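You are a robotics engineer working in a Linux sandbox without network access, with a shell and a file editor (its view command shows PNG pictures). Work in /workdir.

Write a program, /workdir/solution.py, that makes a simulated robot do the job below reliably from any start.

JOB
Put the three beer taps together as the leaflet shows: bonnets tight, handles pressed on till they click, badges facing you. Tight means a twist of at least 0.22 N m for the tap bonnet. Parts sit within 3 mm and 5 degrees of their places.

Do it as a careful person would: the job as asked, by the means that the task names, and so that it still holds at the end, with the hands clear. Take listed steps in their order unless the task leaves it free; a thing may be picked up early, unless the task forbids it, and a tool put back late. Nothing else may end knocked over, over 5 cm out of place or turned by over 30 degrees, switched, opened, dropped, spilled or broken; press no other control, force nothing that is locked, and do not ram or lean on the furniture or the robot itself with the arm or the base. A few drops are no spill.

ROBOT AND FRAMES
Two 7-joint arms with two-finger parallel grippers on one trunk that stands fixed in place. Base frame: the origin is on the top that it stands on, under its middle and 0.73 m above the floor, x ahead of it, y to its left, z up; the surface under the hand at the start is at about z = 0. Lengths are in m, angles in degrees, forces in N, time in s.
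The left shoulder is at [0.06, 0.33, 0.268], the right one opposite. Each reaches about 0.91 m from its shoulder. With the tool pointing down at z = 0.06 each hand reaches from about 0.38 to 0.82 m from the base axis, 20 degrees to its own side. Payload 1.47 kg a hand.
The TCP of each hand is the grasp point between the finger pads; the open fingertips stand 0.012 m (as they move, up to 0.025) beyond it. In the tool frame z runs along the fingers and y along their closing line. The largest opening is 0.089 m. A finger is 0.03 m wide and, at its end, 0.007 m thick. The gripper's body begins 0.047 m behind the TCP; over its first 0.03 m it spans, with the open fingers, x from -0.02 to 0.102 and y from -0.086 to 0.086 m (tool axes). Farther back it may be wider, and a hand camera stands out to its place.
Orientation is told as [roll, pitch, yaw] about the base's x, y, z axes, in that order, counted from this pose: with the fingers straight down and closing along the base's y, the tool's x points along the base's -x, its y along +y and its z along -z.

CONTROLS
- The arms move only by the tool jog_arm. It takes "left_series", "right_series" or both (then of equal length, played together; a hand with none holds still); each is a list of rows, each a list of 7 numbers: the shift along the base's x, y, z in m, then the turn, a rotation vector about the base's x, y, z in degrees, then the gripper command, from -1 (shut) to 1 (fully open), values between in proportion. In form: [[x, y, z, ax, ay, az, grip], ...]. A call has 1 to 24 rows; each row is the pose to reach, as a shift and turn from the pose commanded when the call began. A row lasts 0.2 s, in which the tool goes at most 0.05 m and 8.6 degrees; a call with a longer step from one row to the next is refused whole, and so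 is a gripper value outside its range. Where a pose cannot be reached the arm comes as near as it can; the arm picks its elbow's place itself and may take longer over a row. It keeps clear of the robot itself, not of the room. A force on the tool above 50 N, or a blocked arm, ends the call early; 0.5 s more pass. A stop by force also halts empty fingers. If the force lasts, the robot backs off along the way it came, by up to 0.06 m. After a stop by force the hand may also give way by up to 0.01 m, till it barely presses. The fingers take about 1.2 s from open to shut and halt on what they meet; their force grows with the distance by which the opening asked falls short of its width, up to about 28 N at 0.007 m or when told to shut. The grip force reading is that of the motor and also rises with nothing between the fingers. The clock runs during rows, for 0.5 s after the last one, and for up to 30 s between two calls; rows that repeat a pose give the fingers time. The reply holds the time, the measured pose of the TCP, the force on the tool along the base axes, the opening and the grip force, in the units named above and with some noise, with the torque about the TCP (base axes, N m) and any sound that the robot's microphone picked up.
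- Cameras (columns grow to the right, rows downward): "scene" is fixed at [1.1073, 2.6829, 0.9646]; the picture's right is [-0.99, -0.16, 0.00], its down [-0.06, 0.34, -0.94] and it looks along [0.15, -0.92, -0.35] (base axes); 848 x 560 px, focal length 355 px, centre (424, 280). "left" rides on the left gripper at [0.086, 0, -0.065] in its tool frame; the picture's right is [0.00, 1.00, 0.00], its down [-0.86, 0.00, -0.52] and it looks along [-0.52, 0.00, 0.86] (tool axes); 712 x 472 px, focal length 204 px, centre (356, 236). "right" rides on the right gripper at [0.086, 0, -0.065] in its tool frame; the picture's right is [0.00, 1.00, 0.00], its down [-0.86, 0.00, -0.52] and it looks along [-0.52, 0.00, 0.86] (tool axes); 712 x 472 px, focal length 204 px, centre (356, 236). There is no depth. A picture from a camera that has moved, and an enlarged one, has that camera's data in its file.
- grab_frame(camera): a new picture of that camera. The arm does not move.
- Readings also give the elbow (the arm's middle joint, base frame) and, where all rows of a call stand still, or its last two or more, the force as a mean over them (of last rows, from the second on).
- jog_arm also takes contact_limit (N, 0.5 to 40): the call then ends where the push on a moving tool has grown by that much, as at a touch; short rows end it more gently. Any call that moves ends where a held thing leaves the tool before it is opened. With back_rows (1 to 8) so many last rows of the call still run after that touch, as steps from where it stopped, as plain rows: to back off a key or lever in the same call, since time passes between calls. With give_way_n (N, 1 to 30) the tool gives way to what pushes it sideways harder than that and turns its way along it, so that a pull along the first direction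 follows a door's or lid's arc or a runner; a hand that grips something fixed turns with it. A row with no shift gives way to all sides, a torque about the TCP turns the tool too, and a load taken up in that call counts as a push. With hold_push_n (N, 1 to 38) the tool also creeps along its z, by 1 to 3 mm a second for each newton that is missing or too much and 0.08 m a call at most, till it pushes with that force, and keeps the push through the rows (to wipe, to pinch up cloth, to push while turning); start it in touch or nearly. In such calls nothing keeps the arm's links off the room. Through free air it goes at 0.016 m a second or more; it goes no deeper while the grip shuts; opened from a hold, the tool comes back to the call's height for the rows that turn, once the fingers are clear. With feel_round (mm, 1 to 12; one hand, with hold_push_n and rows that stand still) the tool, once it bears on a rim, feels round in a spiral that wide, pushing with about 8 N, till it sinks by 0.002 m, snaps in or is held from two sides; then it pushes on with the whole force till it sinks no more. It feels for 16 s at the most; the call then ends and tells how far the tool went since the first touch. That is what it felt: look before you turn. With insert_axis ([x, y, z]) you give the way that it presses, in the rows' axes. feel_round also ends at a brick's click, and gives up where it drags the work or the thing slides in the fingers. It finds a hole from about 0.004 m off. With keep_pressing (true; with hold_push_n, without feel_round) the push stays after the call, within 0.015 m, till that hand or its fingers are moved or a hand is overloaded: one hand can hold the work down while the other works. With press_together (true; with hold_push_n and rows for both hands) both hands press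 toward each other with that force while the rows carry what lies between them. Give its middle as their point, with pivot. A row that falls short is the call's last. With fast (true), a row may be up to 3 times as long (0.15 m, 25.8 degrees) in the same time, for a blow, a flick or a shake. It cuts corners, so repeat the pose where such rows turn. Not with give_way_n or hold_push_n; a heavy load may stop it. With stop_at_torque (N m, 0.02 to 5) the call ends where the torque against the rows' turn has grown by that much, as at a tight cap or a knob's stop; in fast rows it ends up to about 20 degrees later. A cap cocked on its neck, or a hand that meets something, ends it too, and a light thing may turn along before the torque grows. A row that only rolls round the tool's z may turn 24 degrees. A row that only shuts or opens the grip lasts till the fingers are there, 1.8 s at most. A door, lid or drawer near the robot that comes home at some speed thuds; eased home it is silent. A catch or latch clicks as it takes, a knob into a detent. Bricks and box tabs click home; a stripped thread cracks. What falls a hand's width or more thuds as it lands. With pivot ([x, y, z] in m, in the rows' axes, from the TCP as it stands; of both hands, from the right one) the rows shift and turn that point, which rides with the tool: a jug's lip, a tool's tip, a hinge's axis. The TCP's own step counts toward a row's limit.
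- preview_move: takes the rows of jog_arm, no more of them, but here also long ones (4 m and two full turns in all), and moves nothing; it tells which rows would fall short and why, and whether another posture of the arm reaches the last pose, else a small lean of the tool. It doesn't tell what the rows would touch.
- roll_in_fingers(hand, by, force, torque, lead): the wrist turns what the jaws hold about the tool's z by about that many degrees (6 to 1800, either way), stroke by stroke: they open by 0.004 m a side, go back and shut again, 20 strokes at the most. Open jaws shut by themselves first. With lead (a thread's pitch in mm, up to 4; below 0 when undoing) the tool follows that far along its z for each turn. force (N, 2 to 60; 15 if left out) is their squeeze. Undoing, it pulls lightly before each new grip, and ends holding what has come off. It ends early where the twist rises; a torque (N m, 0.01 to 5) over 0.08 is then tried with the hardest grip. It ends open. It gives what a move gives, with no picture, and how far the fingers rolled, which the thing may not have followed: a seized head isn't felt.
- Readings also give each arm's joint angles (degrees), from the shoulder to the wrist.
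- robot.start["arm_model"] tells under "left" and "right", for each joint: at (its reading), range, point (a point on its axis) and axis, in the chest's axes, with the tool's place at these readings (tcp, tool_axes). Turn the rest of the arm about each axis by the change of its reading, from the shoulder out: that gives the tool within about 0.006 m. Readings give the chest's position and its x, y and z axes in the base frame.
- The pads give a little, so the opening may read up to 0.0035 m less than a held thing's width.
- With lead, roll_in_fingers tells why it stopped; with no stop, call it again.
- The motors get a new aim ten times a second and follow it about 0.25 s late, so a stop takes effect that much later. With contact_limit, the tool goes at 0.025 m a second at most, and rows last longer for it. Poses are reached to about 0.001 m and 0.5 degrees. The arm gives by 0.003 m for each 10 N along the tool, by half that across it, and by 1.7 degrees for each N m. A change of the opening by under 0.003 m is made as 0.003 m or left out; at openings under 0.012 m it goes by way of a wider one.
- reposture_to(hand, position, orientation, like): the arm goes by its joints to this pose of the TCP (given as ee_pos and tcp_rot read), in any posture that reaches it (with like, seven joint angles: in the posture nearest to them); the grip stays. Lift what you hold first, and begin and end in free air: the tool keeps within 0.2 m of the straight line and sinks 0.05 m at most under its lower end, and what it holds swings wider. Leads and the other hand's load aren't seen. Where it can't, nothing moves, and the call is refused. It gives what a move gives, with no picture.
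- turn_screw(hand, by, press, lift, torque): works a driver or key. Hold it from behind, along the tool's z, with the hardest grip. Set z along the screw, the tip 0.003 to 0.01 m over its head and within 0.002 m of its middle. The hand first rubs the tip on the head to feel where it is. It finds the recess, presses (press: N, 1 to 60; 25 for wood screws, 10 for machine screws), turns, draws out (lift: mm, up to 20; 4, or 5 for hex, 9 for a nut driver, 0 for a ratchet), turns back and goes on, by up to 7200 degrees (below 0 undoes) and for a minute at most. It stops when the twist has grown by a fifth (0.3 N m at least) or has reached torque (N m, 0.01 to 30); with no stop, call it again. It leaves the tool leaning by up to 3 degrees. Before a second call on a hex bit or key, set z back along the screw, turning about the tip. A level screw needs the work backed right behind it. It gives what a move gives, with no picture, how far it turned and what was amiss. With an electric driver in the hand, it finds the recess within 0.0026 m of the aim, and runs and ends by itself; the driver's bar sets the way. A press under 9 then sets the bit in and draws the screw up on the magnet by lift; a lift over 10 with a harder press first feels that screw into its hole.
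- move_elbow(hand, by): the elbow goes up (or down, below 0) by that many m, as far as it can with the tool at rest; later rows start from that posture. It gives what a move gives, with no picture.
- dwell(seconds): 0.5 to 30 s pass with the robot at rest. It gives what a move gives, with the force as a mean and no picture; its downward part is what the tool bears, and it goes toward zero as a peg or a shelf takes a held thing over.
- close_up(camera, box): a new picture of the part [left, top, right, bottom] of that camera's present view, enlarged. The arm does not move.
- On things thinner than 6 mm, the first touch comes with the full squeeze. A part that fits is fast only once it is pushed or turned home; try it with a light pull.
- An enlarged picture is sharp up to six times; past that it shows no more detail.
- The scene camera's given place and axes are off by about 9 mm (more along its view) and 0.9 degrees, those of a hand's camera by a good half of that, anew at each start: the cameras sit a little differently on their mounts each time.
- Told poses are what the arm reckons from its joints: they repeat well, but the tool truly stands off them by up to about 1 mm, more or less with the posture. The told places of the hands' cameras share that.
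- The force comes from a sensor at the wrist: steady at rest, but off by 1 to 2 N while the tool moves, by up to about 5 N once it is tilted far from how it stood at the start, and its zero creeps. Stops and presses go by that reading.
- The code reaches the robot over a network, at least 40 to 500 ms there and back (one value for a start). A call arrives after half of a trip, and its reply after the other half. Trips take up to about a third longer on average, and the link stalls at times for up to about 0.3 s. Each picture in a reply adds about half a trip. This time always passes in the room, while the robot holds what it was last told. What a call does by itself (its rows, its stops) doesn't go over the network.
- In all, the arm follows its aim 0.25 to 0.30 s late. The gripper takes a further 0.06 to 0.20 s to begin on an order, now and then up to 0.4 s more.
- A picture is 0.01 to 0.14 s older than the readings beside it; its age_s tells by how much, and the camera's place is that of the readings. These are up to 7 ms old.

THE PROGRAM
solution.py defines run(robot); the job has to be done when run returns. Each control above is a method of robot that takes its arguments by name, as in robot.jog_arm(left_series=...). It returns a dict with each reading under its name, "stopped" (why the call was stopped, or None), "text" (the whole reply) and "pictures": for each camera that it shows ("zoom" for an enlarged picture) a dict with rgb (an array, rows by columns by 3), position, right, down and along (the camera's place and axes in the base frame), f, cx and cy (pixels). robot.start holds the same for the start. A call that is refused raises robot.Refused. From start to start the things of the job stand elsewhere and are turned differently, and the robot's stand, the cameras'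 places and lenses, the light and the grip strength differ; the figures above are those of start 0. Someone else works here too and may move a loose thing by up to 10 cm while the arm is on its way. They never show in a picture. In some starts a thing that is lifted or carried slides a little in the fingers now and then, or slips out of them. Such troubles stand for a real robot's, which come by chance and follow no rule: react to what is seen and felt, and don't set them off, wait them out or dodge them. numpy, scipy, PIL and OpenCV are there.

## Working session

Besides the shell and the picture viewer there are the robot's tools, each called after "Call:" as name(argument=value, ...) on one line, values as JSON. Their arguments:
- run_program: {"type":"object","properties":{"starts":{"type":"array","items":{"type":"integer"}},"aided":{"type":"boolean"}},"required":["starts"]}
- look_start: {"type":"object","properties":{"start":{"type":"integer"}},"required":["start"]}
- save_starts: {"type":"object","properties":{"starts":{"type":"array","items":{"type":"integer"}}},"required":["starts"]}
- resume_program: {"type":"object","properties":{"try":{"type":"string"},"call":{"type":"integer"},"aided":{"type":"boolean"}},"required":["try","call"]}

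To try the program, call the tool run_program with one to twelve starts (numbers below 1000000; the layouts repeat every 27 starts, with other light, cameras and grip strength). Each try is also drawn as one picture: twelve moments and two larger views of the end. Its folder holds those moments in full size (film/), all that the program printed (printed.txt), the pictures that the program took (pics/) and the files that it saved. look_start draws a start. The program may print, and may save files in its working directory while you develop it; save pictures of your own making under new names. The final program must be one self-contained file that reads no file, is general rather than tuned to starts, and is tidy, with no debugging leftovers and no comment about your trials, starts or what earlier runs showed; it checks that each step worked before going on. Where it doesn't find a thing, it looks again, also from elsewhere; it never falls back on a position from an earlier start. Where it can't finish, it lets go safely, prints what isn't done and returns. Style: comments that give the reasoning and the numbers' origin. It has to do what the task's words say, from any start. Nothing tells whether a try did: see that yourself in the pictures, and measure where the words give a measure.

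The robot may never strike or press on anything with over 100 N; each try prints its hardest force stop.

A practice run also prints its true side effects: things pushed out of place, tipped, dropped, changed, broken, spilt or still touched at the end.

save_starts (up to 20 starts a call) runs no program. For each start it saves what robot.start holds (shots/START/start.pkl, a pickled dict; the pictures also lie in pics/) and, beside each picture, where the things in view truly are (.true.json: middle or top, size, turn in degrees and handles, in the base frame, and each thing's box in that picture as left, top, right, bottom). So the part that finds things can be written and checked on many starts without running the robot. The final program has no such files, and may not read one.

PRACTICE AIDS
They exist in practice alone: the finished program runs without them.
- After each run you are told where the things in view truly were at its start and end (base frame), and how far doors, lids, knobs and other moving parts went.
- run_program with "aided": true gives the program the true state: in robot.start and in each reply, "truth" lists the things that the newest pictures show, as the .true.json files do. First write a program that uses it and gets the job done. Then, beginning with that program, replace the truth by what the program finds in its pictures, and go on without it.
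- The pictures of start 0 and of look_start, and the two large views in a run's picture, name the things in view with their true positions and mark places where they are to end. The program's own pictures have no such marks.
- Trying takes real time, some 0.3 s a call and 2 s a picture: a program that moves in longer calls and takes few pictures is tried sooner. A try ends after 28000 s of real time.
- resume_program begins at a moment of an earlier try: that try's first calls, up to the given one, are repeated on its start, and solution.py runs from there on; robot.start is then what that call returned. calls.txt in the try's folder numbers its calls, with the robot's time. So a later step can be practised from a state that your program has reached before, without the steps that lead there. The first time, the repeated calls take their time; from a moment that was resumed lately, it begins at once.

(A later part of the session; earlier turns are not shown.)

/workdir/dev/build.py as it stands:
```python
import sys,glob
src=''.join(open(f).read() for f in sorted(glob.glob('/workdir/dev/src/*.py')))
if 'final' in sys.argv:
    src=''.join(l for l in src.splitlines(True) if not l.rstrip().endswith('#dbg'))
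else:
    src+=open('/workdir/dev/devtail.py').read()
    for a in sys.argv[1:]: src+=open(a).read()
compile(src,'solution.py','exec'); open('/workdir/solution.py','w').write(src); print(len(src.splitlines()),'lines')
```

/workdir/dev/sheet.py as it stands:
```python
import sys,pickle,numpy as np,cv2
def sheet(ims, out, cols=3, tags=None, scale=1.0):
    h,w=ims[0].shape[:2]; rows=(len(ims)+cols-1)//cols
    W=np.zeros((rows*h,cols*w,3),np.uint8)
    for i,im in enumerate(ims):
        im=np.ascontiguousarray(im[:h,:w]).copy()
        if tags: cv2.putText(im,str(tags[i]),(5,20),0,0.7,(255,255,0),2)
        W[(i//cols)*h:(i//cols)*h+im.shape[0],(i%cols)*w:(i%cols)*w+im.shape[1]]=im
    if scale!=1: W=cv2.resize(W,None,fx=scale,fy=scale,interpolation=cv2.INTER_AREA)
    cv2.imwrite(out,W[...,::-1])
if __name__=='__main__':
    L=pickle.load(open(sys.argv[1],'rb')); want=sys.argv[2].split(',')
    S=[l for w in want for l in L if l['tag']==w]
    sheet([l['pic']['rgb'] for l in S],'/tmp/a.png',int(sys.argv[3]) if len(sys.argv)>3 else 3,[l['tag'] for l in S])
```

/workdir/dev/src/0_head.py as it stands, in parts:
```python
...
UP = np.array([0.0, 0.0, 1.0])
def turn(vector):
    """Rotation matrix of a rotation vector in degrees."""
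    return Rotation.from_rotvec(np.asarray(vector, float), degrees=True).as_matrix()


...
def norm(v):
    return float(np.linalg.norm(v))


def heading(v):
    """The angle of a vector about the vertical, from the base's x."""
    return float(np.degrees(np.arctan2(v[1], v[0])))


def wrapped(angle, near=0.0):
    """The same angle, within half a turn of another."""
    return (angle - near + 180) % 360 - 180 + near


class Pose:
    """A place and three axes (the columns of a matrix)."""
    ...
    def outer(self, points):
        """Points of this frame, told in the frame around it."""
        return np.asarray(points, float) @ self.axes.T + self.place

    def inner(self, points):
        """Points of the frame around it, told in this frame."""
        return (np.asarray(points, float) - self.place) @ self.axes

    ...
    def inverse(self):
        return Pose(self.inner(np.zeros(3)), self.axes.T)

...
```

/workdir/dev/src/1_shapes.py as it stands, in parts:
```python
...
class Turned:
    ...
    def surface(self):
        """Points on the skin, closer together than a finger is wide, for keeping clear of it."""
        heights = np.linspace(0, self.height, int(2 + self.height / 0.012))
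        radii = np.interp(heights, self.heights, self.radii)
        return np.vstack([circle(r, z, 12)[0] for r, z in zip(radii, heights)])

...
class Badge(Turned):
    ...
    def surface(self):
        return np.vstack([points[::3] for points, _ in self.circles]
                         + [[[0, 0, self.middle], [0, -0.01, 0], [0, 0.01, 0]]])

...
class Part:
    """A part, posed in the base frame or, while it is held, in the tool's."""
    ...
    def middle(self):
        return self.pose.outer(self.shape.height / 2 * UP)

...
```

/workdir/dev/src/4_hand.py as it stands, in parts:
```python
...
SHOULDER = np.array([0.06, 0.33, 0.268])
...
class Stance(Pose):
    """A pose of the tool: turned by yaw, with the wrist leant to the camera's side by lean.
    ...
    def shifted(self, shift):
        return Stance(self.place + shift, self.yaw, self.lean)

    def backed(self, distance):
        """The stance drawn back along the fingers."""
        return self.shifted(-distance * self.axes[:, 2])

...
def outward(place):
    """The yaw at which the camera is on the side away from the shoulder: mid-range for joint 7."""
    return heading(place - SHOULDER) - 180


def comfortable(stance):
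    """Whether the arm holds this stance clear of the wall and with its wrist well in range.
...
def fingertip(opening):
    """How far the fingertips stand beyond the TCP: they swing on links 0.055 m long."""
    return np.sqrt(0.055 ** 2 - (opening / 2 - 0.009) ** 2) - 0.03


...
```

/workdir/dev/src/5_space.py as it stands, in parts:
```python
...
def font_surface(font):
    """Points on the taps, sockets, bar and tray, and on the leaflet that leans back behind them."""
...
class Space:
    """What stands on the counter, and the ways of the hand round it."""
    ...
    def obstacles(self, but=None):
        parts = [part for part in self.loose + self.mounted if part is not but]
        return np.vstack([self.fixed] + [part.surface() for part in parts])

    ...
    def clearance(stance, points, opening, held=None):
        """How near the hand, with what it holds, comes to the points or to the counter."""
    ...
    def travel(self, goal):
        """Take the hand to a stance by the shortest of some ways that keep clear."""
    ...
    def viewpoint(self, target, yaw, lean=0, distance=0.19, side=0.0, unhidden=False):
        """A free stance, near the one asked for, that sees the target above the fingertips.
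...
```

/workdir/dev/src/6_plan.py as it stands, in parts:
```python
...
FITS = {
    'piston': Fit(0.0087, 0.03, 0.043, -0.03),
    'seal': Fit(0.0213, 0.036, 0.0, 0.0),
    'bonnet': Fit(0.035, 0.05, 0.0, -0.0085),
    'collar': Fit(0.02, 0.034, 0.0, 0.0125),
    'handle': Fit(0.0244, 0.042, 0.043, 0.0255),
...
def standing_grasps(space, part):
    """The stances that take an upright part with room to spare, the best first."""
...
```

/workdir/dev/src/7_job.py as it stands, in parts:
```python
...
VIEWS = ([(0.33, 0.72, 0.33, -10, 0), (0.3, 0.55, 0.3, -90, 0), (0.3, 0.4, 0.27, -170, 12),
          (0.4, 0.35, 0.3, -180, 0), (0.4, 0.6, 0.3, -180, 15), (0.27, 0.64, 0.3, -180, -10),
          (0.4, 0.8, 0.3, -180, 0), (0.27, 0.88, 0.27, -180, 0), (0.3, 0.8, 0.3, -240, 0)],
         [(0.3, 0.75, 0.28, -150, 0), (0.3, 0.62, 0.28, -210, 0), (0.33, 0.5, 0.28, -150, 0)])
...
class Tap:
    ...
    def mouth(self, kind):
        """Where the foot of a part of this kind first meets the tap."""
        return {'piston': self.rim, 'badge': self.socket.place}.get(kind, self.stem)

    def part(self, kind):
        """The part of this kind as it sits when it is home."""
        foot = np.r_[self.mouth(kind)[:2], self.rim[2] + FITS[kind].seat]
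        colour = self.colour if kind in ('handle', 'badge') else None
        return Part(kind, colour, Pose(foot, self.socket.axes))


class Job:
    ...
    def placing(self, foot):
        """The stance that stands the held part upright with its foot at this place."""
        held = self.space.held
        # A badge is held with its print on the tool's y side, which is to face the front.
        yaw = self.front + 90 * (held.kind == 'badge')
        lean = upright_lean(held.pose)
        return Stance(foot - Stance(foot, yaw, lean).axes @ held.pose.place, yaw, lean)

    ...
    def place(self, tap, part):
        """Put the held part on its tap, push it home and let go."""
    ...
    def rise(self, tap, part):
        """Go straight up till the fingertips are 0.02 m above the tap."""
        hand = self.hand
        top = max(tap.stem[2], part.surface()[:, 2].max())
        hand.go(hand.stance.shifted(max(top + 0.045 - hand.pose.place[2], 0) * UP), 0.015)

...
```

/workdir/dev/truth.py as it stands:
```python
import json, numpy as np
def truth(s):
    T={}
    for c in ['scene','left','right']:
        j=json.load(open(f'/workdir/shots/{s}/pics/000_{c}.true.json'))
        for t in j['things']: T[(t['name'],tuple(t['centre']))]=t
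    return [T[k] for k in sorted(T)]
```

```bash
cd /workdir; cat dev/off.py; echo ------; cat /tmp/lib.py; echo ------; cat /tmp/p2.py; echo ------; cat /tmp/t12.py; ls runs | tail -30
```

```text
import sys,pickle,glob,json,time,numpy as np,cv2
np.set_printoptions(precision=4,suppress=True,linewidth=170)
for f in sorted(glob.glob('/workdir/dev/src/*.py')): exec(compile(open(f).read(),f,'exec'))
sys.path.insert(0,'/workdir/dev')
from vis import CAL
from sheet import sheet
from truth import truth
def mount(s): c=np.array(CAL[s]); return Pose(c[:3]/1000,turn(c[3:]))
def load(s,run='008'): return {l['tag']:Shot(l['pic'],mount(s)) for l in pickle.load(open(f'/workdir/runs/{run}_start{s}/log.pkl','rb'))}
def overlay(shot,shape,pose,k=1,im=None,col=(0,255,0)):
    im=cv2.resize(shot.rgb,None,fx=k,fy=k,interpolation=cv2.INTER_CUBIC) if im is None else im
    for u in shot.pixels(pose.outer(shape.edges(pose.inner(shot.camera.place))[0])):
        cv2.circle(im,tuple(int(a) for a in np.round(((u+.5)*k-.5)*16)),10,col,-1,cv2.LINE_AA,4)
    return im
def crop(shot,shape,pose,n=300,half=None):
    P=shot.pixels(pose.outer(shape.edges(pose.inner(shot.camera.place))[0])); c=(P.max(0)+P.min(0))/2; h=half or (P.max(0)-P.min(0)).max()*0.65
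    k=n/2/h; M=np.array([[k,0,n/2-k*c[0]],[0,k,n/2-k*c[1]]]); im=cv2.warpAffine(shot.rgb,M,(n,n),flags=cv2.INTER_CUBIC)
    for u in (P-c)*k+n/2: cv2.circle(im,tuple(int(a) for a in np.round(u*16)),10,(0,255,0),-1,cv2.LINE_AA,4)
    return im
def pics(run):
    out=[]
    for f in sorted(glob.glob(f'/workdir/runs/{run}/pics/*.png')):
        if f.split('/')[-1].startswith('000') or 'scene' in f: continue
        j=json.load(open(f[:-3]+'json')); j['rgb']=cv2.imread(f)[...,::-1]; j['file']=f; out.append(j)
    return out
------
exec(open('/workdir/dev/off.py').read())
import re
def run_mount(run):
    m=[l for l in open(f'/workdir/runs/{run}/printed.txt') if l.startswith('mount')][-1]
    a,b=[np.array(x.split(),float) for x in re.findall(r'\[(.*?)\]',m)]
    return Pose(a/1000,turn(b))
def shots_of(run,M=None):
    """(index in log, reply, Shot) of every picture that the program asked for"""
    M=M or run_mount(run); L=pickle.load(open(f'/workdir/runs/{run}/log.pkl','rb')); P=pics(run); out=[]; last=None
    for i,e in enumerate(L):
        if 'left_ee_pos' in e[2]: last=e[2]
        if e[0] in('grab_frame','close_up'):
            want='left' if e[0]=='grab_frame' else 'zoom'
            while want not in P[0]['file'].split('/')[-1]: P.pop(0)
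            p=P.pop(0)
            tool=Pose(last['left_ee_pos'],Rotation.from_euler('xyz',last['left_tcp_rot'],degrees=True).as_matrix()@FINGERS_DOWN)
            s=Shot(p,M,[tool.outer(corners(b)) for b in hand_boxes(last['left_width'])[:6]]); s.tool=tool; s.reply=last; s.i=i; s.file=p['file']
            out.append(s)
    return L,out
------
exec(open('/workdir/dev/off.py').read())
import re,warnings
def survey(run):
    m=[l for l in open(f'/workdir/runs/{run}/printed.txt') if l.startswith('mount')][-1]
    a,b=[np.array(x.split(),float) for x in re.findall(r'\[(.*?)\]',m)]
    M=Pose(a/1000,turn(b))
    L=[e for e in pickle.load(open(f'/workdir/runs/{run}/log.pkl','rb')) if e[0]=='grab_frame'][:9]
    P=[p for p in pics(run) if 'left' in p['file']][:9]
    out=[]
    for p,e in zip(P,L):
        told=Shot(p,M).told
        cam=Pose([0.086,0,-0.065],np.array([[0,1,0],[-.857,0,-.515],[-.515,0,.857]]).T)
        tool=told@cam.inverse()
        out.append(Shot(p,M,[tool.outer(corners(b)) for b in hand_boxes(0.0889)[:8]]))
    return out
if __name__=='__main__':
  ims=[]
  for run in ('026_start7','026_start11','026_start15'):
    S=survey(run); grid=level_grid((0.27,0.55),(0.27,0.6),0,0.002)
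    cuts=np.array([np.where(s.shows(s.pixels(grid))[...,None],s.sample(s.soft,s.pixels(grid)),np.nan) for s in S])
    med=np.nan_to_num(np.nanmedian(cuts,0))
    g=np.linalg.norm(cv2.morphologyEx(cv2.GaussianBlur(med,(0,0),1),cv2.MORPH_GRADIENT,np.ones((3,3))),axis=2)
    ims+= [np.clip((med/16)**2*1.5,0,255).astype(np.uint8), np.repeat(np.clip(g*10,0,255).astype(np.uint8)[...,None],3,2)]
  sheet(ims,'/tmp/a.png',2,scale=1.2)
------
exec(open('/workdir/dev/off.py').read())
# dry run of the planner with a fake hand and true places
class Fake:
    def __init__(s): s.stance=s.pose=Stance([.3,.8,.3],-240); s.width=.03; s.camera=Pose([.0862,0,-.0653]); s.n=0
    def go(s,g,step=0): s.stance=s.pose=g; s.n+=1
    def untwist(s): pass
for st in (3,5,7,16):
    V=None
    job=Job.__new__(Job); job.hand=h=Fake(); job.space=sp=Space(h); job.font=font=Pose([.26,.64,0]); sp.fixed=font_surface(font); job.front_yaw=-180
    for t in truth(st):
        k=[k for k in FITS if k in t['name']]
        if k: sp.loose.append(Part(k[0],None,Pose([*t['centre'][:2],.008],turn((t['yaw']-90)*UP))))
    t0=time.time(); out=[]
    for kind in FITS:
        for i,p in enumerate(sorted([p for p in sp.loose if p.kind==kind],key=lambda p:-norm(p.pose.place[:2]-SHOULDER[:2]))):
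            h.width=FITS[kind].opening; g=job.grasps(p)[0]; h.n=0
            v=sp.viewpoint(p.pose.outer(SHAPES[kind].height/2*UP),g.yaw,g.lean,.19,.07); sp.travel(v); v=sp.viewpoint(p.pose.outer(SHAPES[kind].height/2*UP),g.yaw,g.lean); sp.travel(v)
            sp.travel(g.shifted(-(SHAPES[kind].height - FITS[kind].grip_height + 0.018) * g.axes[:, 2]))
            cl=sp.clearance(g,sp.obstacles(but=p),h.width)
            sp.loose.remove(p); sp.held=Part(kind,None,g.inverse()@p.pose); h.width=FITS[kind].width; h.go(g.shifted(.03*UP))
            m=np.array([.19 if kind=='badge' else .26,.55+.09*i,{'piston':.106,'badge':.117}.get(kind,.153)])
            sp.travel(job.placing(m+.016*UP)); sp.held=None; sp.mounted.append(Part(kind,None,Pose([*m[:2],.106+FITS[kind].seat]))); h.go(h.stance.shifted(.06*UP))
            out.append('%s %.0f/%.0f/%.0f c%.0f n%d'%(kind[:3],g.yaw,g.lean,v.lean,cl*1000,h.n))
    print(st,out,'%.1f'%(time.time()-t0))
012_start0
013_start0
014_start0
015_start0
016_start0
017_start0
018_start0
019_start0
020_start0
021_start0
022_start0
023_start0
024_start1
024_start14
024_start3
024_start5
025_start3
026_start10
026_start11
026_start12
026_start13
026_start15
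026_start2
026_start3
026_start4
026_start6
026_start7
026_start8
026_start9
027_start7
```

```bash
cd /workdir; python3 dev/build.py
```

```text
2021 lines
```

```bash
cd /workdir; cat > dev/dry.py <<'EOF'
exec(open('/workdir/dev/off.py').read())
# dry run of the planner with a fake hand and true places
class Fake:
    def __init__(s): s.stance=s.pose=Stance([.3,.8,.3],-240); s.width=.03; s.camera=Pose([.0862,0,-.0653]); s.n=0
    def go(s,g,step=0): s.stance=s.pose=g; s.n+=1
    def untwist(s): pass
def setup(st):
    job=Job.__new__(Job); job.hand=h=Fake(); job.space=sp=Space(h); font=Pose([.26,.64,0]); sp.fixed=font_surface(font); job.front=-180
    for t in truth(st):
        k=[k for k in FITS if k in t['name']]
        if k: sp.loose.append(Part(k[0],None,Pose([*t['centre'][:2],.008],turn((t['yaw']-90)*UP))))
    sp.fixed=np.vstack([sp.fixed,*map(stand_surface,sp.loose)])
    job.taps=[Tap(n,np.array([.26,y,.106]),Pose([.19,y,.117])) for n,y in zip('lmr',(.55,.64,.73))]
    return job,h,sp
if __name__=='__main__':
  print([comfortable(Stance(v[:3],*v[3:])) for vs in VIEWS for v in vs])
  for st in map(int,sys.argv[1:]):
    job,h,sp=setup(st)
    t0=time.time(); out=[]
    for kind in FITS:
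        for i,p in enumerate(sorted([p for p in sp.loose if p.kind==kind],key=lambda p:-norm(p.pose.place[:2]-SHOULDER[:2]))):
          try:
            tap=job.taps[i]; part=tap.part(kind)
            h.width=FITS[kind].opening; g=standing_grasps(sp,p)[0]; h.n=0
            sp.travel(sp.viewpoint(p.middle(),g.yaw,g.lean,.19,.07)); v=sp.viewpoint(p.middle(),g.yaw,g.lean); sp.travel(v)
            if kind=='badge':
                m=p.pose.outer(.049*UP); sp.travel(sp.viewpoint(m,wrapped(heading(p.pose.axes[:,0])+180,outward(m)),20,.17))
            sp.travel(g.backed(fingertip(FITS[kind].width)-g.inner(p.surface())[:,2].min()+.018))
            cl=sp.clearance(g,sp.obstacles(but=p),h.width)
            sp.loose.remove(p); sp.held=Part(kind,None,g.inverse()@p.pose); h.width=FITS[kind].width; h.go(g.shifted(.03*UP))
            sp.travel(job.placing(tap.mouth(kind)+.024*UP)); h.go(job.placing(part.pose.place)); sp.held=None; sp.mounted.append(part); h.width=FITS[kind].opening; job.rise(tap,part)
            if kind in('handle','badge'): a=(part.middle()+.01*UP,job.front+90*(kind=='badge'),0,.18)
            else: a=(tap.stem-.02*UP,job.front,0,.17)
            for side in (.07,0): sp.travel(sp.viewpoint(*a,side))
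            if kind=='badge':
                m=part.pose.outer(.049*UP); v=sp.viewpoint(m,wrapped(215,outward(m)),20,.17); sp.travel(v)
            out.append('%s %.0f/%.0f/%.0f c%.0f n%d'%(kind[:3],g.yaw,g.lean,v.lean,cl*1000,h.n))
          except Exception as e: out.append('!!! %s %r'%(kind,e)); sp.held=None
        h.width=.0889
        for v in VIEWS[0]:
            try: sp.travel(Stance(v[:3],*v[3:]))
            except Trouble as e: out.append('!!! view %s %s'%(kind,v))
    print(st,out,'%.1f'%(time.time()-t0),flush=True)
EOF
(python3 dev/dry.py 0 1 2 3 4 5 6 7 8 9 > /tmp/d1.txt 2>&1 &  python3 dev/dry.py 10 11 12 13 14 15 16 17 18 19 > /tmp/d2.txt 2>&1; wait); cat /tmp/d1.txt /tmp/d2.txt | cut -c1-700
```

```text
[True, True, True, True, True, True, True, True, True, True, True, True]
0 ['pis -173/15/15 c17 n10', 'pis -189/20/20 c15 n10', 'pis -210/20/20 c33 n11', 'sea -183/0/5 c12 n11', 'sea -196/0/10 c14 n11', 'sea -211/5/10 c14 n12', 'bon -244/0/0 c13 n10', 'bon -212/0/0 c15 n10', 'col -142/0/0 c13 n10', 'col -159/0/0 c12 n11', 'col -161/0/0 c12 n11', 'han -121/0/0 c19 n11', 'han -123/0/0 c37 n10', 'bad -96/0/20 c48 n13', 'bad -96/0/20 c47 n14', 'bad -96/0/20 c48 n14'] 20.6
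1 ['pis -160/0/5 c15 n10', 'pis -158/10/15 c17 n10', 'pis -190/20/20 c33 n12', 'sea -169/0/0 c12 n10', 'sea -181/0/5 c13 n11', 'sea -193/0/5 c14 n12', 'bon -140/0/0 c14 n10', 'bon -197/0/0 c15 n10', 'col -140/0/0 c14 n11', 'col -157/0/0 c12 n11', 'col -160/0/0 c14 n11', 'han -120/0/0 c19 n11', 'han -121/0/0 c37 n10', 'bad -90/0/20 c25 n13', 'bad -90/0/20 c23 n16', 'bad -90/0/20 c23 n14'] 19.6
2 ['pis -162/0/5 c18 n10', 'pis -158/10/15 c19 n10', 'pis -188/20/20 c33 n11', 'sea -188/0/0 c13 n10', 'sea -183/0/5 c12 n11', 'sea -196/0/10 c14 n12', 'bon -145/0/0 c15 n10', 'bon -201/0/0 c15 n10', 'col -127/0/0 c14 n10', 'col -160/0/0 c14 n12', 'col -148/0/0 c14 n11', 'han -122/0/0 c14 n11', 'han -125/0/0 c37 n10', 'bad -92/0/20 c47 n13', 'bad -92/0/20 c47 n13', 'bad -92/0/20 c48 n13'] 20.2
3 ['pis -220/10/10 c28 n11', 'pis -209/20/20 c24 n11', 'pis -189/30/30 c32 n11', 'sea -207/0/5 c13 n10', 'sea -195/5/10 c14 n10', 'sea -180/10/15 c14 n12', 'bon -199/0/0 c14 n10', 'bon -188/0/0 c15 n11', 'col -125/0/0 c14 n10', 'col -143/0/0 c12 n11', 'col -146/0/0 c14 n11', 'han -121/0/0 c15 n11', 'han -123/0/0 c37 n10', 'bad -100/0/20 c46 n13', 'bad -100/0/20 c47 n13', 'bad -100/0/20 c48 n14'] 19.9
4 ['pis -174/5/10 c15 n10', 'pis -186/10/15 c14 n11', 'pis -203/15/15 c34 n11', 'sea -183/0/0 c12 n10', 'sea -193/0/0 c14 n10', 'sea -206/0/5 c14 n12', 'bon -143/0/0 c15 n10', 'bon -153/0/0 c13 n10', 'bon -209/0/0 c15 n10', 'col -150/0/0 c14 n10', 'han -128/0/0 c12 n11', 'han -130/0/0 c12 n11', 'han -133/0/0 c37 n10', 'bad -98/0/20 c39 n14', 'bad -98/0/20 c29 n14', 'bad -98/0/20 c17 n14'] 25.2
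5 ['pis -160/5/10 c21 n10', 'pis -170/20/20 c17 n11', 'pis -188/30/30 c32 n11', 'sea -174/0/5 c12 n11', 'sea -185/5/10 c12 n10', 'sea -200/10/15 c14 n11', 'bon -153/0/0 c15 n11', 'bon -149/0/5 c15 n10', 'bon -207/0/5 c15 n12', 'col -128/0/0 c14 n11', 'col -146/0/0 c14 n11', 'han -124/0/0 c12 n11', 'han -126/0/0 c37 n11', 'bad -90/0/20 c28 n13', 'bad -90/0/20 c24 n16', 'bad -90/0/20 c23 n16'] 18.9
6 ['pis -210/15/15 c19 n10', 'pis -193/20/20 c17 n11', 'pis -173/20/20 c33 n11', 'sea -202/0/5 c13 n9', 'sea -204/0/5 c14 n10', 'sea -175/0/5 c14 n11', 'bon -213/0/0 c14 n10', 'bon -217/0/0 c15 n10', 'bon -175/0/0 c15 n12', 'col -180/0/0 c13 n10', 'col -121/0/0 c14 n11', 'han -128/0/0 c24 n11', 'han -129/0/0 c37 n10', 'bad -83/0/20 c34 n13', 'bad -83/0/20 c42 n14', 'bad -83/0/20 c48 n14'] 19.9
7 ['pis -168/15/15 c15 n10', 'pis -187/20/20 c14 n10', 'pis -208/20/20 c33 n11', 'sea -176/0/5 c14 n11', 'sea -190/0/10 c14 n10', 'sea -205/0/10 c14 n12', 'bon -135/0/0 c13 n11', 'bon -234/0/0 c15 n10', 'bon -192/0/0 c15 n10', 'col -166/0/0 c13 n10', 'col -153/0/0 c14 n10', 'han -129/-5/-5 c13 n11', 'han -131/0/0 c37 n10', 'bad -88/0/20 c33 n13', 'bad -88/0/20 c33 n15', 'bad -88/0/20 c36 n14'] 19.3
8 ['pis -162/5/10 c21 n10', 'pis -156/15/15 c19 n11', 'pis -187/25/25 c32 n11', 'sea -175/0/0 c12 n11', 'sea -200/0/10 c14 n10', 'sea -199/10/15 c14 n12', 'bon -154/0/0 c15 n10', 'bon -164/0/0 c12 n10', 'bon -207/0/5 c15 n12', 'col -149/0/0 c12 n10', 'col -151/0/0 c14 n12', 'han -126/0/0 c14 n11', 'han -129/0/0 c37 n10', 'bad -92/0/20 c36 n13', 'bad -92/0/20 c32 n16', 'bad -92/0/20 c28 n14'] 19.9
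9 ['pis -162/5/10 c21 n10', 'pis -172/15/20 c17 n11', 'pis -187/25/25 c32 n11', 'sea -175/0/0 c13 n11', 'sea -200/0/10 c14 n10', 'sea -199/10/15 c14 n12', 'bon -148/0/0 c15 n11', 'bon -206/0/5 c15 n11', 'col -157/0/0 c14 n10', 'col -173/0/0 c12 n11', 'col -128/0/0 c12 n11', 'han -122/0/0 c27 n11', 'han -122/0/0 c37 n10', 'bad -90/0/20 c47 n13', 'bad -90/0/20 c47 n14', 'bad -90/0/20 c48 n14'] 20.4
[True, True, True, True, True, True, True, True, True, True, True, True]
10 ['pis -176/0/5 c12 n10', 'pis -189/5/10 c13 n10', 'pis -203/5/10 c35 n11', 'sea -181/0/0 c14 n10', 'sea -191/0/0 c14 n10', 'sea -202/0/0 c14 n10', 'bon -238/0/0 c15 n10', 'bon -202/0/0 c15 n10', 'col -155/0/0 c14 n10', 'col -186/0/0 c14 n12', 'col -126/0/0 c12 n11', 'han -120/0/0 c27 n11', 'han -120/0/0 c37 n10', 'bad -78/0/20 c26 n14', 'bad -78/0/20 c42 n16', 'bad -78/0/20 c48 n14'] 20.1
11 ['pis -209/5/10 c21 n13', 'pis -194/15/15 c17 n10', 'pis -177/15/15 c34 n11', 'sea -201/0/0 c14 n9', 'sea -204/0/0 c14 n10', 'sea -177/0/5 c14 n12', 'bon -212/0/0 c15 n10', 'bon -187/0/0 c15 n10', 'col -144/0/0 c13 n10', 'col -161/0/0 c12 n11', 'col -163/0/0 c14 n11', 'han -123/0/0 c19 n11', 'han -125/0/0 c37 n10', 'bad -99/0/20 c47 n13', 'bad -99/0/20 c46 n15', 'bad -99/0/20 c33 n16'] 18.5
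12 ['pis -167/0/5 c13 n10', 'pis -195/5/10 c14 n10', 'pis -181/5/10 c35 n11', 'sea -171/0/0 c14 n10', 'sea -207/0/0 c13 n10', 'sea -181/0/0 c14 n11', 'bon -222/0/0 c15 n10', 'bon -182/0/0 c15 n10', 'col -146/0/0 c13 n10', 'col -163/0/0 c12 n11', 'col -105/0/0 c14 n11', 'han -126/0/0 c20 n11', 'han -127/0/0 c37 n11', 'bad -73/0/20 c23 n13', 'bad -73/0/20 c42 n15', 'bad -73/0/20 c48 n13'] 17.6
13 ['pis -213/15/15 c17 n10', 'pis -175/15/20 c14 n11', 'pis -195/20/20 c33 n10', 'sea -223/0/5 c14 n10', 'sea -180/0/5 c14 n11', 'sea -194/0/5 c14 n12', 'bon -236/0/0 c15 n10', 'bon -227/0/0 c14 n10', 'bon -194/0/0 c15 n10', 'col -128/0/0 c14 n11', 'col -146/0/0 c14 n11', 'han -108/0/0 c20 n11', 'han -126/0/0 c37 n11', 'bad -111/0/20 c47 n13', 'bad -111/0/20 c33 n15', 'bad -111/0/20 c14 n15'] 19.2
14 ['pis -216/15/15 c21 n10', 'pis -198/25/25 c20 n11', 'pis -175/25/25 c32 n11', 'sea -204/0/5 c14 n11', 'sea -191/5/10 c13 n10', 'sea -174/5/10 c14 n12', 'bon -214/0/0 c15 n10', 'bon -187/0/0 c15 n11', 'col -139/0/0 c14 n10', 'col -156/0/0 c12 n11', 'col -112/0/0 c12 n11', 'han -119/0/0 c23 n11', 'han -120/0/0 c37 n10', 'bad -85/0/20 c47 n13', 'bad -85/0/20 c48 n15', 'bad -85/0/20 c48 n13'] 19.0
15 ['pis -153/15/15 c17 n10', 'pis -170/25/25 c18 n11', 'pis -197/30/30 c32 n11', 'sea -165/0/5 c12 n11', 'sea -180/10/15 c14 n10', 'sea -197/10/15 c14 n11', 'bon -229/0/0 c12 n10', 'bon -199/0/5 c15 n10', 'col -122/0/0 c13 n11', 'col -155/0/0 c13 n12', 'col -142/0/0 c13 n11', 'han -117/0/0 c16 n11', 'han -119/0/0 c37 n10', 'bad -86/0/20 c47 n13', 'bad -86/0/20 c47 n15', 'bad -86/0/20 c48 n14'] 18.8
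16 ['pis -224/10/15 c26 n11', 'pis -210/20/20 c22 n12', 'pis -187/30/30 c32 n11', 'sea -210/0/5 c13 n10', 'sea -198/5/10 c14 n12', 'sea -182/10/15 c14 n13', 'bon -203/0/0 c13 n10', 'bon -207/0/0 c15 n10', 'bon -178/0/5 c15 n12', 'col -127/0/0 c14 n10', 'col -145/0/0 c14 n11', 'han -122/0/0 c13 n11', 'han -125/0/0 c37 n10', 'bad -96/0/20 c47 n13', 'bad -96/0/20 c48 n15', 'bad -96/0/20 c48 n14'] 19.9
17 ['pis -205/10/10 c23 n9', 'pis -191/15/15 c18 n11', 'pis -173/20/20 c33 n11', 'sea -196/0/0 c14 n10', 'sea -184/0/5 c12 n11', 'sea -171/0/5 c14 n13', 'bon -205/0/0 c15 n10', 'bon -195/0/0 c12 n10', 'bon -213/0/0 c15 n11', 'col -124/0/0 c14 n11', 'han -105/0/0 c17 n11', 'han -108/0/0 c15 n11', 'han -127/0/0 c22 n10', 'bad -88/0/20 c47 n13', 'bad -88/0/20 c47 n15', 'bad -88/0/20 c48 n15'] 25.9
18 ['pis -148/10/15 c21 n10', 'pis -179/25/25 c18 n11', 'pis -201/25/25 c32 n11', 'sea -191/0/5 c14 n11', 'sea -189/5/10 c14 n10', 'sea -205/10/15 c14 n12', 'bon -150/0/0 c14 n11', 'bon -208/0/5 c15 n11', 'col -132/0/0 c14 n11', 'col -149/0/0 c12 n10', 'col -152/0/0 c14 n11', 'han -127/0/0 c15 n11', 'han -129/0/0 c37 n10', 'bad -91/0/20 c47 n13', 'bad -91/0/20 c47 n14', 'bad -91/0/20 c47 n15'] 19.1
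19 ['pis -166/10/15 c14 n10', 'pis -183/20/20 c14 n10', 'pis -202/20/20 c33 n11', 'sea -174/0/5 c13 n11', 'sea -187/0/5 c14 n10', 'sea -201/0/10 c14 n12', 'bon -235/0/0 c15 n10', 'bon -202/0/0 c15 n10', 'col -145/0/0 c14 n10', 'col -162/0/0 c12 n11', 'col -164/0/0 c14 n11', 'han -124/0/0 c19 n11', 'han -126/0/0 c37 n10', 'bad -83/0/20 c40 n13', 'bad -83/0/20 c48 n14', 'bad -83/0/20 c48 n13'] 20.6
```

Call:
run_program(starts=[7,11,15,0,10,4], aided=true)

```text
start 7: the program ran to its end; ended at 1170 s after 862 calls; force stops 0; side effects: none; picture: runs/028_start7/film.png
truly, at the start (base frame, m): tap piston middle [0.206, 0.297, 0.047], turned 87.0 degrees; red seal middle [0.271, 0.294, 0.013], turned 87.0 degrees; brass collar middle [0.415, 0.868, 0.014], turned 94.0 degrees; teal badge middle [0.365, 0.716, 0.048], turned 92.0 degrees; tap piston middle [0.209, 0.352, 0.047], turned 87.0 degrees; red seal middle [0.274, 0.349, 0.013], turned 87.0 degrees; brass collar middle [0.411, 0.922, 0.014], turned 94.0 degrees; orange badge middle [0.371, 0.536, 0.048], turned 92.0 degrees; tap piston middle [0.212, 0.407, 0.047], turned 87.0 degrees; red seal middle [0.277, 0.404, 0.013], turned 87.0 degrees; purple badge middle [0.368, 0.626, 0.048], turned 92.0 degrees; tap bonnet middle [0.333, 0.286, 0.019], turned 87.0 degrees; teal tap handle middle [0.345, 0.918, 0.049], turned 94.0 degrees; tap bonnet middle [0.336, 0.346, 0.019], turned 87.0 degrees; orange tap handle middle [0.341, 0.972, 0.049], turned 94.0 degrees; tap bonnet middle [0.339, 0.406, 0.019], turned 87.0 degrees
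truly, at the end (base frame, m): tap piston middle [0.26, 0.73, 0.114], turned 115.0 degrees; red seal middle [0.261, 0.73, 0.11], turned 111.0 degrees; brass collar middle [0.26, 0.731, 0.124], turned 68.0 degrees; teal badge middle [0.19, 0.55, 0.14], turned 91.0 degrees; tap piston middle [0.26, 0.64, 0.114], turned 99.0 degrees; red seal middle [0.26, 0.64, 0.11], turned 98.0 degrees; brass collar middle [0.261, 0.64, 0.124], turned 65.0 degrees; orange badge middle [0.19, 0.64, 0.14], turned 90.0 degrees; tap piston middle [0.26, 0.55, 0.114], turned 75.0 degrees; red seal middle [0.261, 0.551, 0.11], turned 83.0 degrees; purple badge middle [0.19, 0.73, 0.14], turned 90.0 degrees; tap bonnet middle [0.26, 0.64, 0.108], turned 145.0 degrees; teal tap handle middle [0.26, 0.551, 0.172], turned 45.0 degrees; tap bonnet middle [0.26, 0.73, 0.107], turned 99.0 degrees; orange tap handle middle [0.261, 0.641, 0.172], turned 43.0 degrees; tap bonnet middle [0.26, 0.55, 0.107], turned 45.0 degrees
.04 -0.14  0.31] 0.51
   print 60 51.0
last look badge [0.29 0.2  0.  ] 0.69
grip badge yaw -89 lean 0 0.0081 27.8 [ 0.1  0.1 -0.6] [-30.6, -5.2, -3.0, 147.8, -0.4, 37.3, 58.0]
held badge shift [-0.   -0.    1.07] 0.70 False 0.0081
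     truth-minus-belief [ 0.1  -0.12 -0.42] tilt 0
down badge depth 15.6 of 16.4 [0.4 0.6 2.2]
seated at [0.42 0.18 0.75] [-0.5 -2.   7.3] 3
check badge [0.62 0.12 0.33] tilt 0.2 0.68
   print 60 53.5
===== badge right 1117.9
located badge purple [366.97 626.01   7.37] moved [-0.16 -0.21 -0.87] 0.72
   print 60 42.0
last look badge [-0.12 -0.24  0.  ] 0.70
grip badge yaw -88 lean 0 0.0081 26.2 [ 0.2  0.  -0.9] [-47.2, 4.3, 3.2, 136.8, -0.2, 38.7, 48.1]
held badge shift [-0.   -0.    0.15] 0.82 False 0.0081
     truth-minus-belief [ 0.16 -0.35  0.93] tilt 0
down badge depth 16.4 of 16.4 [-0.2  0.3  0.1]
seated at [ 0.18  0.47 -0.57] [-0.4 -1.3  5. ] 3
check badge [0.33 0.78 0.5 ] tilt 0.2 0.78
   print 60 54.5
All three taps are put together.
real time 1340

start 11: the program ran to its end; ended at 2380 s after 1301 calls; force stops 0; side effects: none; picture: runs/028_start11/film.png
truly, at the start (base frame, m): tap piston middle [0.263, 0.28, 0.047], turned 109.0 degrees; red seal middle [0.325, 0.302, 0.013], turned 109.0 degrees; brass collar middle [0.325, 0.824, 0.014], turned 90.0 degrees; teal badge middle [0.396, 0.729, 0.048], turned 81.0 degrees; tap piston middle [0.245, 0.332, 0.047], turned 109.0 degrees; red seal middle [0.307, 0.354, 0.013], turned 109.0 degrees; brass collar middle [0.325, 0.879, 0.014], turned 90.0 degrees; orange badge middle [0.369, 0.551, 0.048], turned 81.0 degrees; tap piston middle [0.228, 0.385, 0.047], turned 109.0 degrees; red seal middle [0.289, 0.406, 0.013], turned 109.0 degrees; brass collar middle [0.325, 0.934, 0.014], turned 90.0 degrees; purple badge middle [0.382, 0.64, 0.048], turned 81.0 degrees; tap bonnet middle [0.385, 0.316, 0.019], turned 109.0 degrees; teal tap handle middle [0.259, 0.879, 0.049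], turned 90.0 degrees; tap bonnet middle [0.366, 0.374, 0.019], turned 109.0 degrees; orange tap handle middle [0.259, 0.934, 0.049], turned 90.0 degrees
truly, at the end (base frame, m): brass collar middle [0.261, 0.731, 0.124], turned 73.0 degrees; teal badge middle [0.19, 0.55, 0.14], turned 90.0 degrees; brass collar middle [0.261, 0.641, 0.124], turned 71.0 degrees; orange badge middle [0.318, 0.6, 0.013], turned -102.0 degrees; brass collar middle [0.261, 0.55, 0.124], turned 47.0 degrees; purple badge middle [0.19, 0.731, 0.14], turned 90.0 degrees; tap bonnet middle [0.26, 0.73, 0.108], turned 116.0 degrees; teal tap handle middle [0.261, 0.551, 0.172], turned 34.0 degrees; tap bonnet middle [0.26, 0.55, 0.107], turned 141.0 degrees; orange tap handle middle [0.261, 0.641, 0.172], turned 33.0 degrees; tap bonnet middle [0.26, 0.64, 0.108], turned 110.0 degrees; purple tap handle middle [0.26, 0.73, 0.172], turned 44.0 degrees; leaflet middle [0.042, 0.748, 0.133], turned 90.0 degrees; teal t-shirt middle [0.295, -0.132, 0.026], its own corners (two of the hem, then the upper outer ends) [[0.35, -0.109, 0.006], [0.325, -0.156, 0.002], [0.286, -0.098, 0.001], [0.297, -0.278, 0.007]], the middle of its top edge [0.256, -0.17, 0.002], 21% lying open; handle board middle [0.292, 0.879, 0.009], turned 90.0 degrees; regatta trophy middle [-0.15, 0.842, 0.429], turned 90.0 degrees
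48] tilt 0 yaw 83.0
===== badge middle 2289.7
badge of the middle tap: the fallen badge cannot be reached
     at [343.5 575.8 269.9] 0.0236 call 1252
     truth teal badge [0.19, 0.55, 0.14] tilt 0 yaw 90.0
     truth orange badge [0.318, 0.6, 0.013] tilt 75 yaw -102.0
     truth purple badge [0.385, 0.64, 0.048] tilt 0 yaw 83.0
===== badge right 2295.4
located badge purple [382.74 640.14   8.09] moved [ 0.45 -0.14 -0.68] 0.33
stock 1 [('bad', 385, 639, 8)]
located badge purple [384.84 639.7    7.72] moved [-0.23 -0.25 -0.84] 0.64
   print 60 81.0
last look badge [-0.03 -0.06  0.  ] 0.69
grip badge yaw -97 lean 0 0.008 28.1 [0.  0.4 0.8] [-44.1, 7.9, 0.4, 131.9, 0.1, 40.2, 38.9]
held badge shift [ 0.01 -0.    5.06] 0.58 False 0.008
     truth-minus-belief [0.2  0.5  0.38] tilt 0
down badge depth 16.3 of 16.6 [-0.2 -0.1 -0.2]
seated at [-0.14  0.25 -0.07] [-0.8 -2.9  5.6] 3
check badge [-0.83  0.81  1.  ] tilt 0.3 0.54
   print 60 86.0
Not done: badge of the middle tap
real time 2407

start 15: the program ran to its end; ended at 307 s after 206 calls; force stops 0; side effects: none; picture: runs/028_start15/film.png
truly, at the start (base frame, m): tap piston middle [0.171, 0.327, 0.047], turned 87.0 degrees; red seal middle [0.236, 0.323, 0.013], turned 87.0 degrees; brass collar middle [0.277, 0.859, 0.014], turned 100.0 degrees; teal badge middle [0.373, 0.805, 0.048], turned 94.0 degrees; tap piston middle [0.174, 0.382, 0.047], turned 87.0 degrees; red seal middle [0.239, 0.378, 0.013], turned 87.0 degrees; brass collar middle [0.267, 0.913, 0.014], turned 100.0 degrees; orange badge middle [0.387, 0.625, 0.048], turned 94.0 degrees; tap piston middle [0.177, 0.437, 0.047], turned 87.0 degrees; red seal middle [0.242, 0.433, 0.013], turned 87.0 degrees; brass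 collar middle [0.257, 0.967, 0.014], turned 100.0 degrees; purple badge middle [0.38, 0.715, 0.048], turned 94.0 degrees; tap bonnet middle [0.297, 0.315, 0.019], turned 87.0 degrees; teal tap handle middle [0.202, 0.901, 0.049], turned 100.0 degrees; tap bonnet middle [0.301, 0.375, 0.019], turned 87.0 degrees; orange tap handle middle [0.192, 0.955, 0.049], turned 100.0 degrees
truly, at the end (base frame, m): tap piston middle [0.171, 0.327, 0.047], turned 87.0 degrees; red seal middle [0.236, 0.323, 0.013], turned 87.0 degrees; brass collar middle [0.277, 0.859, 0.014], turned 100.0 degrees; teal badge middle [0.373, 0.805, 0.048], turned 94.0 degrees; tap piston middle [0.174, 0.382, 0.047], turned 87.0 degrees; red seal middle [0.239, 0.378, 0.013], turned 87.0 degrees; brass collar middle [0.267, 0.913, 0.014], turned 100.0 degrees; orange badge middle [0.387, 0.625, 0.048], turned 94.0 degrees; tap piston middle [0.262, 0.535, 0.023], turned -92.0 degrees; red seal middle [0.241, 0.433, 0.013], turned 87.0 degrees; brass collar middle [0.257, 0.967, 0.014], turned 100.0 degrees; purple badge middle [0.38, 0.715, 0.048], turned 94.0 degrees; tap bonnet middle [0.297, 0.315, 0.019], turned 87.0 degrees; teal tap handle middle [0.202, 0.901, 0.049], turned 100.0 degrees; tap bonnet middle [0.301, 0.375, 0.019], turned 87.0 degrees; orange tap handle middle [0.192, 0.955, 0.049], turned 100.0 degrees

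     at [305.2 516.6 270.6] 0.03 call 197
     truth tap piston [0.171, 0.327, 0.047] tilt 0 yaw 87.0
     truth tap piston [0.174, 0.382, 0.047] tilt 0 yaw 87.0
     truth tap piston [0.262, 0.535, 0.023] tilt 89 yaw -92.0
===== piston right 298.4
piston of the right tap: the fallen piston cannot be reached
     at [305.2 516.6 270.6] 0.03 call 201
     truth tap piston [0.171, 0.327, 0.047] tilt 0 yaw 87.0
     truth tap piston [0.174, 0.382, 0.047] tilt 0 yaw 87.0
     truth tap piston [0.262, 0.535, 0.023] tilt 89 yaw -92.0
Not done: piston of the left tap, piston of the middle tap, piston of the right tap, seal of the left tap, seal of the middle tap, seal of the right tap, bonnet of the left tap, bonnet of the middle tap, bonnet of the right tap, collar of the left tap, collar of the middle tap, collar of the right tap, handle of the left tap, handle of the middle tap, handle of the right tap, badge of the left tap, badge of the middle tap, badge of the right tap
real time 320

start 0: the program ran to its end; ended at 1563 s after 901 calls; force stops 0; side effects: none; picture: runs/028_start0/film.png
truly, at the start (base frame, m): tap piston middle [0.196, 0.294, 0.047], turned 73.0 degrees; red seal middle [0.258, 0.275, 0.013], turned 73.0 degrees; brass collar middle [0.304, 0.822, 0.014], turned 92.0 degrees; teal badge middle [0.411, 0.732, 0.048], turned 84.0 degrees; tap piston middle [0.212, 0.346, 0.047], turned 73.0 degrees; red seal middle [0.274, 0.328, 0.013], turned 73.0 degrees; brass collar middle [0.303, 0.877, 0.014], turned 92.0 degrees; orange badge middle [0.392, 0.553, 0.048], turned 84.0 degrees; tap piston middle [0.227, 0.399, 0.047], turned 73.0 degrees; red seal middle [0.29, 0.38, 0.013], turned 73.0 degrees; brass collar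 middle [0.301, 0.932, 0.014], turned 92.0 degrees; purple badge middle [0.401, 0.642, 0.048], turned 84.0 degrees; tap bonnet middle [0.316, 0.252, 0.019], turned 73.0 degrees; teal tap handle middle [0.237, 0.875, 0.049], turned 92.0 degrees; tap bonnet middle [0.333, 0.31, 0.019], turned 73.0 degrees; orange tap handle middle [0.235, 0.93, 0.049], turned 92.0 degrees
truly, at the end (base frame, m): tap piston middle [0.26, 0.73, 0.114], turned 104.0 degrees; red seal middle [0.261, 0.73, 0.11], turned 105.0 degrees; brass collar middle [0.261, 0.731, 0.124], turned 88.0 degrees; teal badge middle [0.19, 0.551, 0.14], turned 90.0 degrees; tap piston middle [0.26, 0.64, 0.114], turned 82.0 degrees; red seal middle [0.26, 0.641, 0.11], turned 88.0 degrees; brass collar middle [0.26, 0.64, 0.124], turned 72.0 degrees; orange badge middle [0.19, 0.64, 0.14], turned 91.0 degrees; tap piston middle [0.26, 0.55, 0.114], turned 66.0 degrees; red seal middle [0.26, 0.55, 0.11], turned 77.0 degrees; brass collar middle [0.26, 0.55, 0.124], turned 53.0 degrees; purple badge middle [0.19, 0.731, 0.14], turned 91.0 degrees; tap bonnet middle [0.26, 0.73, 0.108], turned 109.0 degrees; teal tap handle middle [0.26, 0.55, 0.172], turned 35.0 degrees; tap bonnet middle [0.26, 0.64, 0.108], turned 124.0 degrees; orange tap handle middle [0.26, 0.64, 0.172], turned 33.0 degrees
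6  0.  ] 0.70
grip badge yaw -97 lean 0 0.0081 27.9 [ 0.8 -0.3  0.1] [-29.5, -0.5, -4.5, 142.4, 0.1, 37.8, 49.6]
held badge shift [0.   0.   1.26] 0.89 False 0.0081
     truth-minus-belief [-0.48 -0.62 -0.72] tilt 0
down badge depth 15.5 of 16.3 [ 0.5 -0.3  2.1]
seated at [0.49 0.58 0.84] [-0.7 -2.   7.4] 3
check badge [0.66 0.31 0.84] tilt 2.6 0.80
===== badge middle 1475.1
check badge [0.21 0.71 0.6 ] tilt 0.1 0.74
   print 60 49.0
===== badge right 1485.9
located badge purple [401.71 641.76   8.09] moved [ 0.56  0.05 -0.59] 0.74
   print 60 49.0
last look badge [0.4  0.14 0.  ] 0.77
grip badge yaw -96 lean 0 0.0081 27.6 [ 0.6 -0.3  1.3] [-35.0, 10.1, -7.5, 129.1, 2.5, 40.7, 39.7]
held badge shift [ 0.  -0.   1.1] 0.64 False 0.0081
     truth-minus-belief [-0.28  0.92  0.11] tilt 0
down badge depth 16.0 of 16.2 [ 0.  -0.1  0.3]
seated at [ 0.39  0.31 -0.28] [-0.5 -1.1  4.4] 3
check badge [0.22 1.39 0.76] tilt 0.1 0.77
   print 60 45.5
All three taps are put together.
real time 1701

start 10: the program ran to its end; ended at 1122 s after 851 calls; force stops 0; side effects: none; picture: runs/028_start10/film.png
truly, at the start (base frame, m): tap piston middle [0.279, 0.3, 0.047], turned 86.0 degrees; red seal middle [0.344, 0.295, 0.013], turned 86.0 degrees; brass collar middle [0.261, 0.852, 0.014], turned 73.0 degrees; teal badge middle [0.355, 0.675, 0.048], turned 102.0 degrees; tap piston middle [0.283, 0.355, 0.047], turned 86.0 degrees; red seal middle [0.348, 0.35, 0.013], turned 86.0 degrees; brass collar middle [0.277, 0.904, 0.014], turned 73.0 degrees; orange badge middle [0.392, 0.498, 0.048], turned 102.0 degrees; tap piston middle [0.287, 0.409, 0.047], turned 86.0 degrees; red seal middle [0.352, 0.405, 0.013], turned 86.0 degrees; brass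 collar middle [0.293, 0.957, 0.014], turned 73.0 degrees; purple badge middle [0.373, 0.587, 0.048], turned 102.0 degrees; tap bonnet middle [0.405, 0.285, 0.019], turned 86.0 degrees; teal tap handle middle [0.214, 0.924, 0.049], turned 73.0 degrees; tap bonnet middle [0.41, 0.345, 0.019], turned 86.0 degrees; orange tap handle middle [0.23, 0.976, 0.049], turned 73.0 degrees
truly, at the end (base frame, m): tap piston middle [0.26, 0.73, 0.114], turned 109.0 degrees; red seal middle [0.26, 0.731, 0.11], turned 107.0 degrees; brass collar middle [0.26, 0.73, 0.124], turned 64.0 degrees; teal badge middle [0.19, 0.549, 0.14], turned 90.0 degrees; tap piston middle [0.26, 0.64, 0.114], turned 95.0 degrees; red seal middle [0.261, 0.64, 0.11], turned 96.0 degrees; brass collar middle [0.261, 0.64, 0.124], turned 64.0 degrees; orange badge middle [0.19, 0.64, 0.14], turned 90.0 degrees; tap piston middle [0.261, 0.55, 0.113], turned 80.0 degrees; red seal middle [0.261, 0.55, 0.11], turned 76.0 degrees; brass collar middle [0.261, 0.55, 0.124], turned 48.0 degrees; purple badge middle [0.19, 0.73, 0.14], turned 90.0 degrees; teal tap handle middle [0.261, 0.551, 0.172], turned 11.0 degrees; tap bonnet middle [0.26, 0.64, 0.108], turned 140.0 degrees; orange tap handle middle [0.261, 0.64, 0.172], turned 13.0 degrees; tap bonnet middle [0.26, 0.55, 0.108], turned 122.0 degrees
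[-0.28  0.22  0.24] 0.65
   print 60 49.5
last look badge [0.04 0.13 0.  ] 0.63
grip badge yaw -78 lean 0 0.008 27.6 [0.6 0.1 0. ] [-34.2, -5.2, 7.4, 147.7, 0.9, 37.3, 74.3]
held badge shift [-0.   -0.    1.13] 0.53 False 0.008
     truth-minus-belief [-0.1   0.12 -0.12] tilt 0
down badge depth 15.5 of 16.4 [ 0.7 -0.2  1.6]
seated at [-0.01  0.74  0.92] [-1.  -2.4  7. ] 3
check badge [-0.17  0.7   1.36] tilt 0.3 0.67
   print 60 45.0
===== badge right 1064.1
located badge purple [373.04 586.95   8.59] moved [-0.28  0.28 -0.2 ] 0.58
   print 60 47.0
last look badge [ 0.   -0.23  0.  ] 0.67
grip badge yaw -78 lean 0 0.008 26.9 [0.7 0.1 0. ] [-29.7, 0.7, -9.7, 140.9, 0.2, 38.6, 62.4]
held badge shift [-0.   -0.   -0.66] 0.64 False 0.008
     truth-minus-belief [-0.52 -0.68 -0.29] tilt 0
down badge depth 15.7 of 16.5 [0.7 0.  2.1]
seated at [-0.04  0.36  0.85] [-1.1 -2.3  8.5] 3
check badge [-0.33  0.09  1.13] tilt 0.2 0.68
   print 60 48.0
All three taps are put together.
real time 1296

start 4: the program ran to its end; ended at 1283 s after 901 calls; force stops 0; side effects: none; picture: runs/028_start4/film.png
truly, at the start (base frame, m): tap piston middle [0.231, 0.307, 0.047], turned 70.0 degrees; red seal middle [0.292, 0.285, 0.013], turned 70.0 degrees; teal badge middle [0.371, 0.702, 0.048], turned 82.0 degrees; tap piston middle [0.249, 0.359, 0.047], turned 70.0 degrees; red seal middle [0.31, 0.337, 0.013], turned 70.0 degrees; brass collar middle [0.391, 0.903, 0.014], turned 96.0 degrees; orange badge middle [0.348, 0.523, 0.048], turned 82.0 degrees; tap piston middle [0.267, 0.411, 0.047], turned 70.0 degrees; red seal middle [0.329, 0.389, 0.013], turned 70.0 degrees; purple badge middle [0.36, 0.612, 0.048], turned 82.0 degrees; tap bonnet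 middle [0.348, 0.259, 0.019], turned 70.0 degrees; teal tap handle middle [0.325, 0.896, 0.049], turned 96.0 degrees; tap bonnet middle [0.369, 0.316, 0.019], turned 70.0 degrees; orange tap handle middle [0.319, 0.95, 0.049], turned 96.0 degrees; tap bonnet middle [0.389, 0.373, 0.019], turned 70.0 degrees; purple tap handle middle [0.331, 0.841, 0.049], turned 96.0 degrees
truly, at the end (base frame, m): tap piston middle [0.26, 0.73, 0.114], turned 95.0 degrees; red seal middle [0.26, 0.731, 0.11], turned 96.0 degrees; brass collar middle [0.26, 0.731, 0.124], turned 70.0 degrees; teal badge middle [0.19, 0.55, 0.14], turned 90.0 degrees; tap piston middle [0.261, 0.641, 0.114], turned 77.0 degrees; red seal middle [0.261, 0.64, 0.11], turned 82.0 degrees; brass collar middle [0.261, 0.64, 0.124], turned 67.0 degrees; orange badge middle [0.19, 0.641, 0.14], turned 90.0 degrees; tap piston middle [0.26, 0.551, 0.113], turned 65.0 degrees; red seal middle [0.261, 0.551, 0.11], turned 73.0 degrees; brass collar middle [0.261, 0.551, 0.124], turned 48.0 degrees; purple badge middle [0.19, 0.73, 0.14], turned 90.0 degrees; tap bonnet middle [0.26, 0.73, 0.107], turned 102.0 degrees; teal tap handle middle [0.26, 0.551, 0.172], turned 32.0 degrees; tap bonnet middle [0.26, 0.64, 0.108], turned 33.0 degrees; orange tap handle middle [0.261, 0.641, 0.172], turned 45.0 degrees
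0.11 -0.58] 0.53
   print 60 72.0
last look badge [-0.63  0.39  0.  ] 0.71
grip badge yaw -97 lean 0 0.0079 27.6 [ 0.8 -0.7 -0.5] [-24.1, -10.1, -10.2, 152.8, -2.9, 37.1, 50.5]
held badge shift [-0.   -0.    3.54] 0.58 False 0.0079
     truth-minus-belief [-0.06  0.98  0.27] tilt 0
down badge depth 16.3 of 16.2 [0.1 0.2 0.2]
seated at [-0.01 -0.29 -0.02] [-1.2 -2.7  6.8] 3
check badge [ 0.07  0.43 -0.01] tilt 0.4 0.63
   print 60 68.5
===== badge right 1220.4
located badge purple [358.73 612.29   7.64] moved [-0.67 -0.09 -1.04] 0.59
   print 60 61.5
last look badge [-0.16  0.21  0.  ] 0.68
grip badge yaw -97 lean 0 0.0079 28.0 [ 1.1 -0.7 -0.7] [-33.4, 1.6, -9.9, 140.1, 0.2, 38.1, 39.2]
held badge shift [-0.    0.   -0.21] 0.62 False 0.0079
     truth-minus-belief [0.52 0.01 0.46] tilt 1
down badge depth 16.2 of 16.3 [-0.1  0.3  0.3]
seated at [0.56 0.7  0.19] [-0.7 -1.7  6.1] 3
check badge [0.06 0.56 0.37] tilt 0.2 0.73
   print 60 65.5
All three taps are put together.
real time 1438
```

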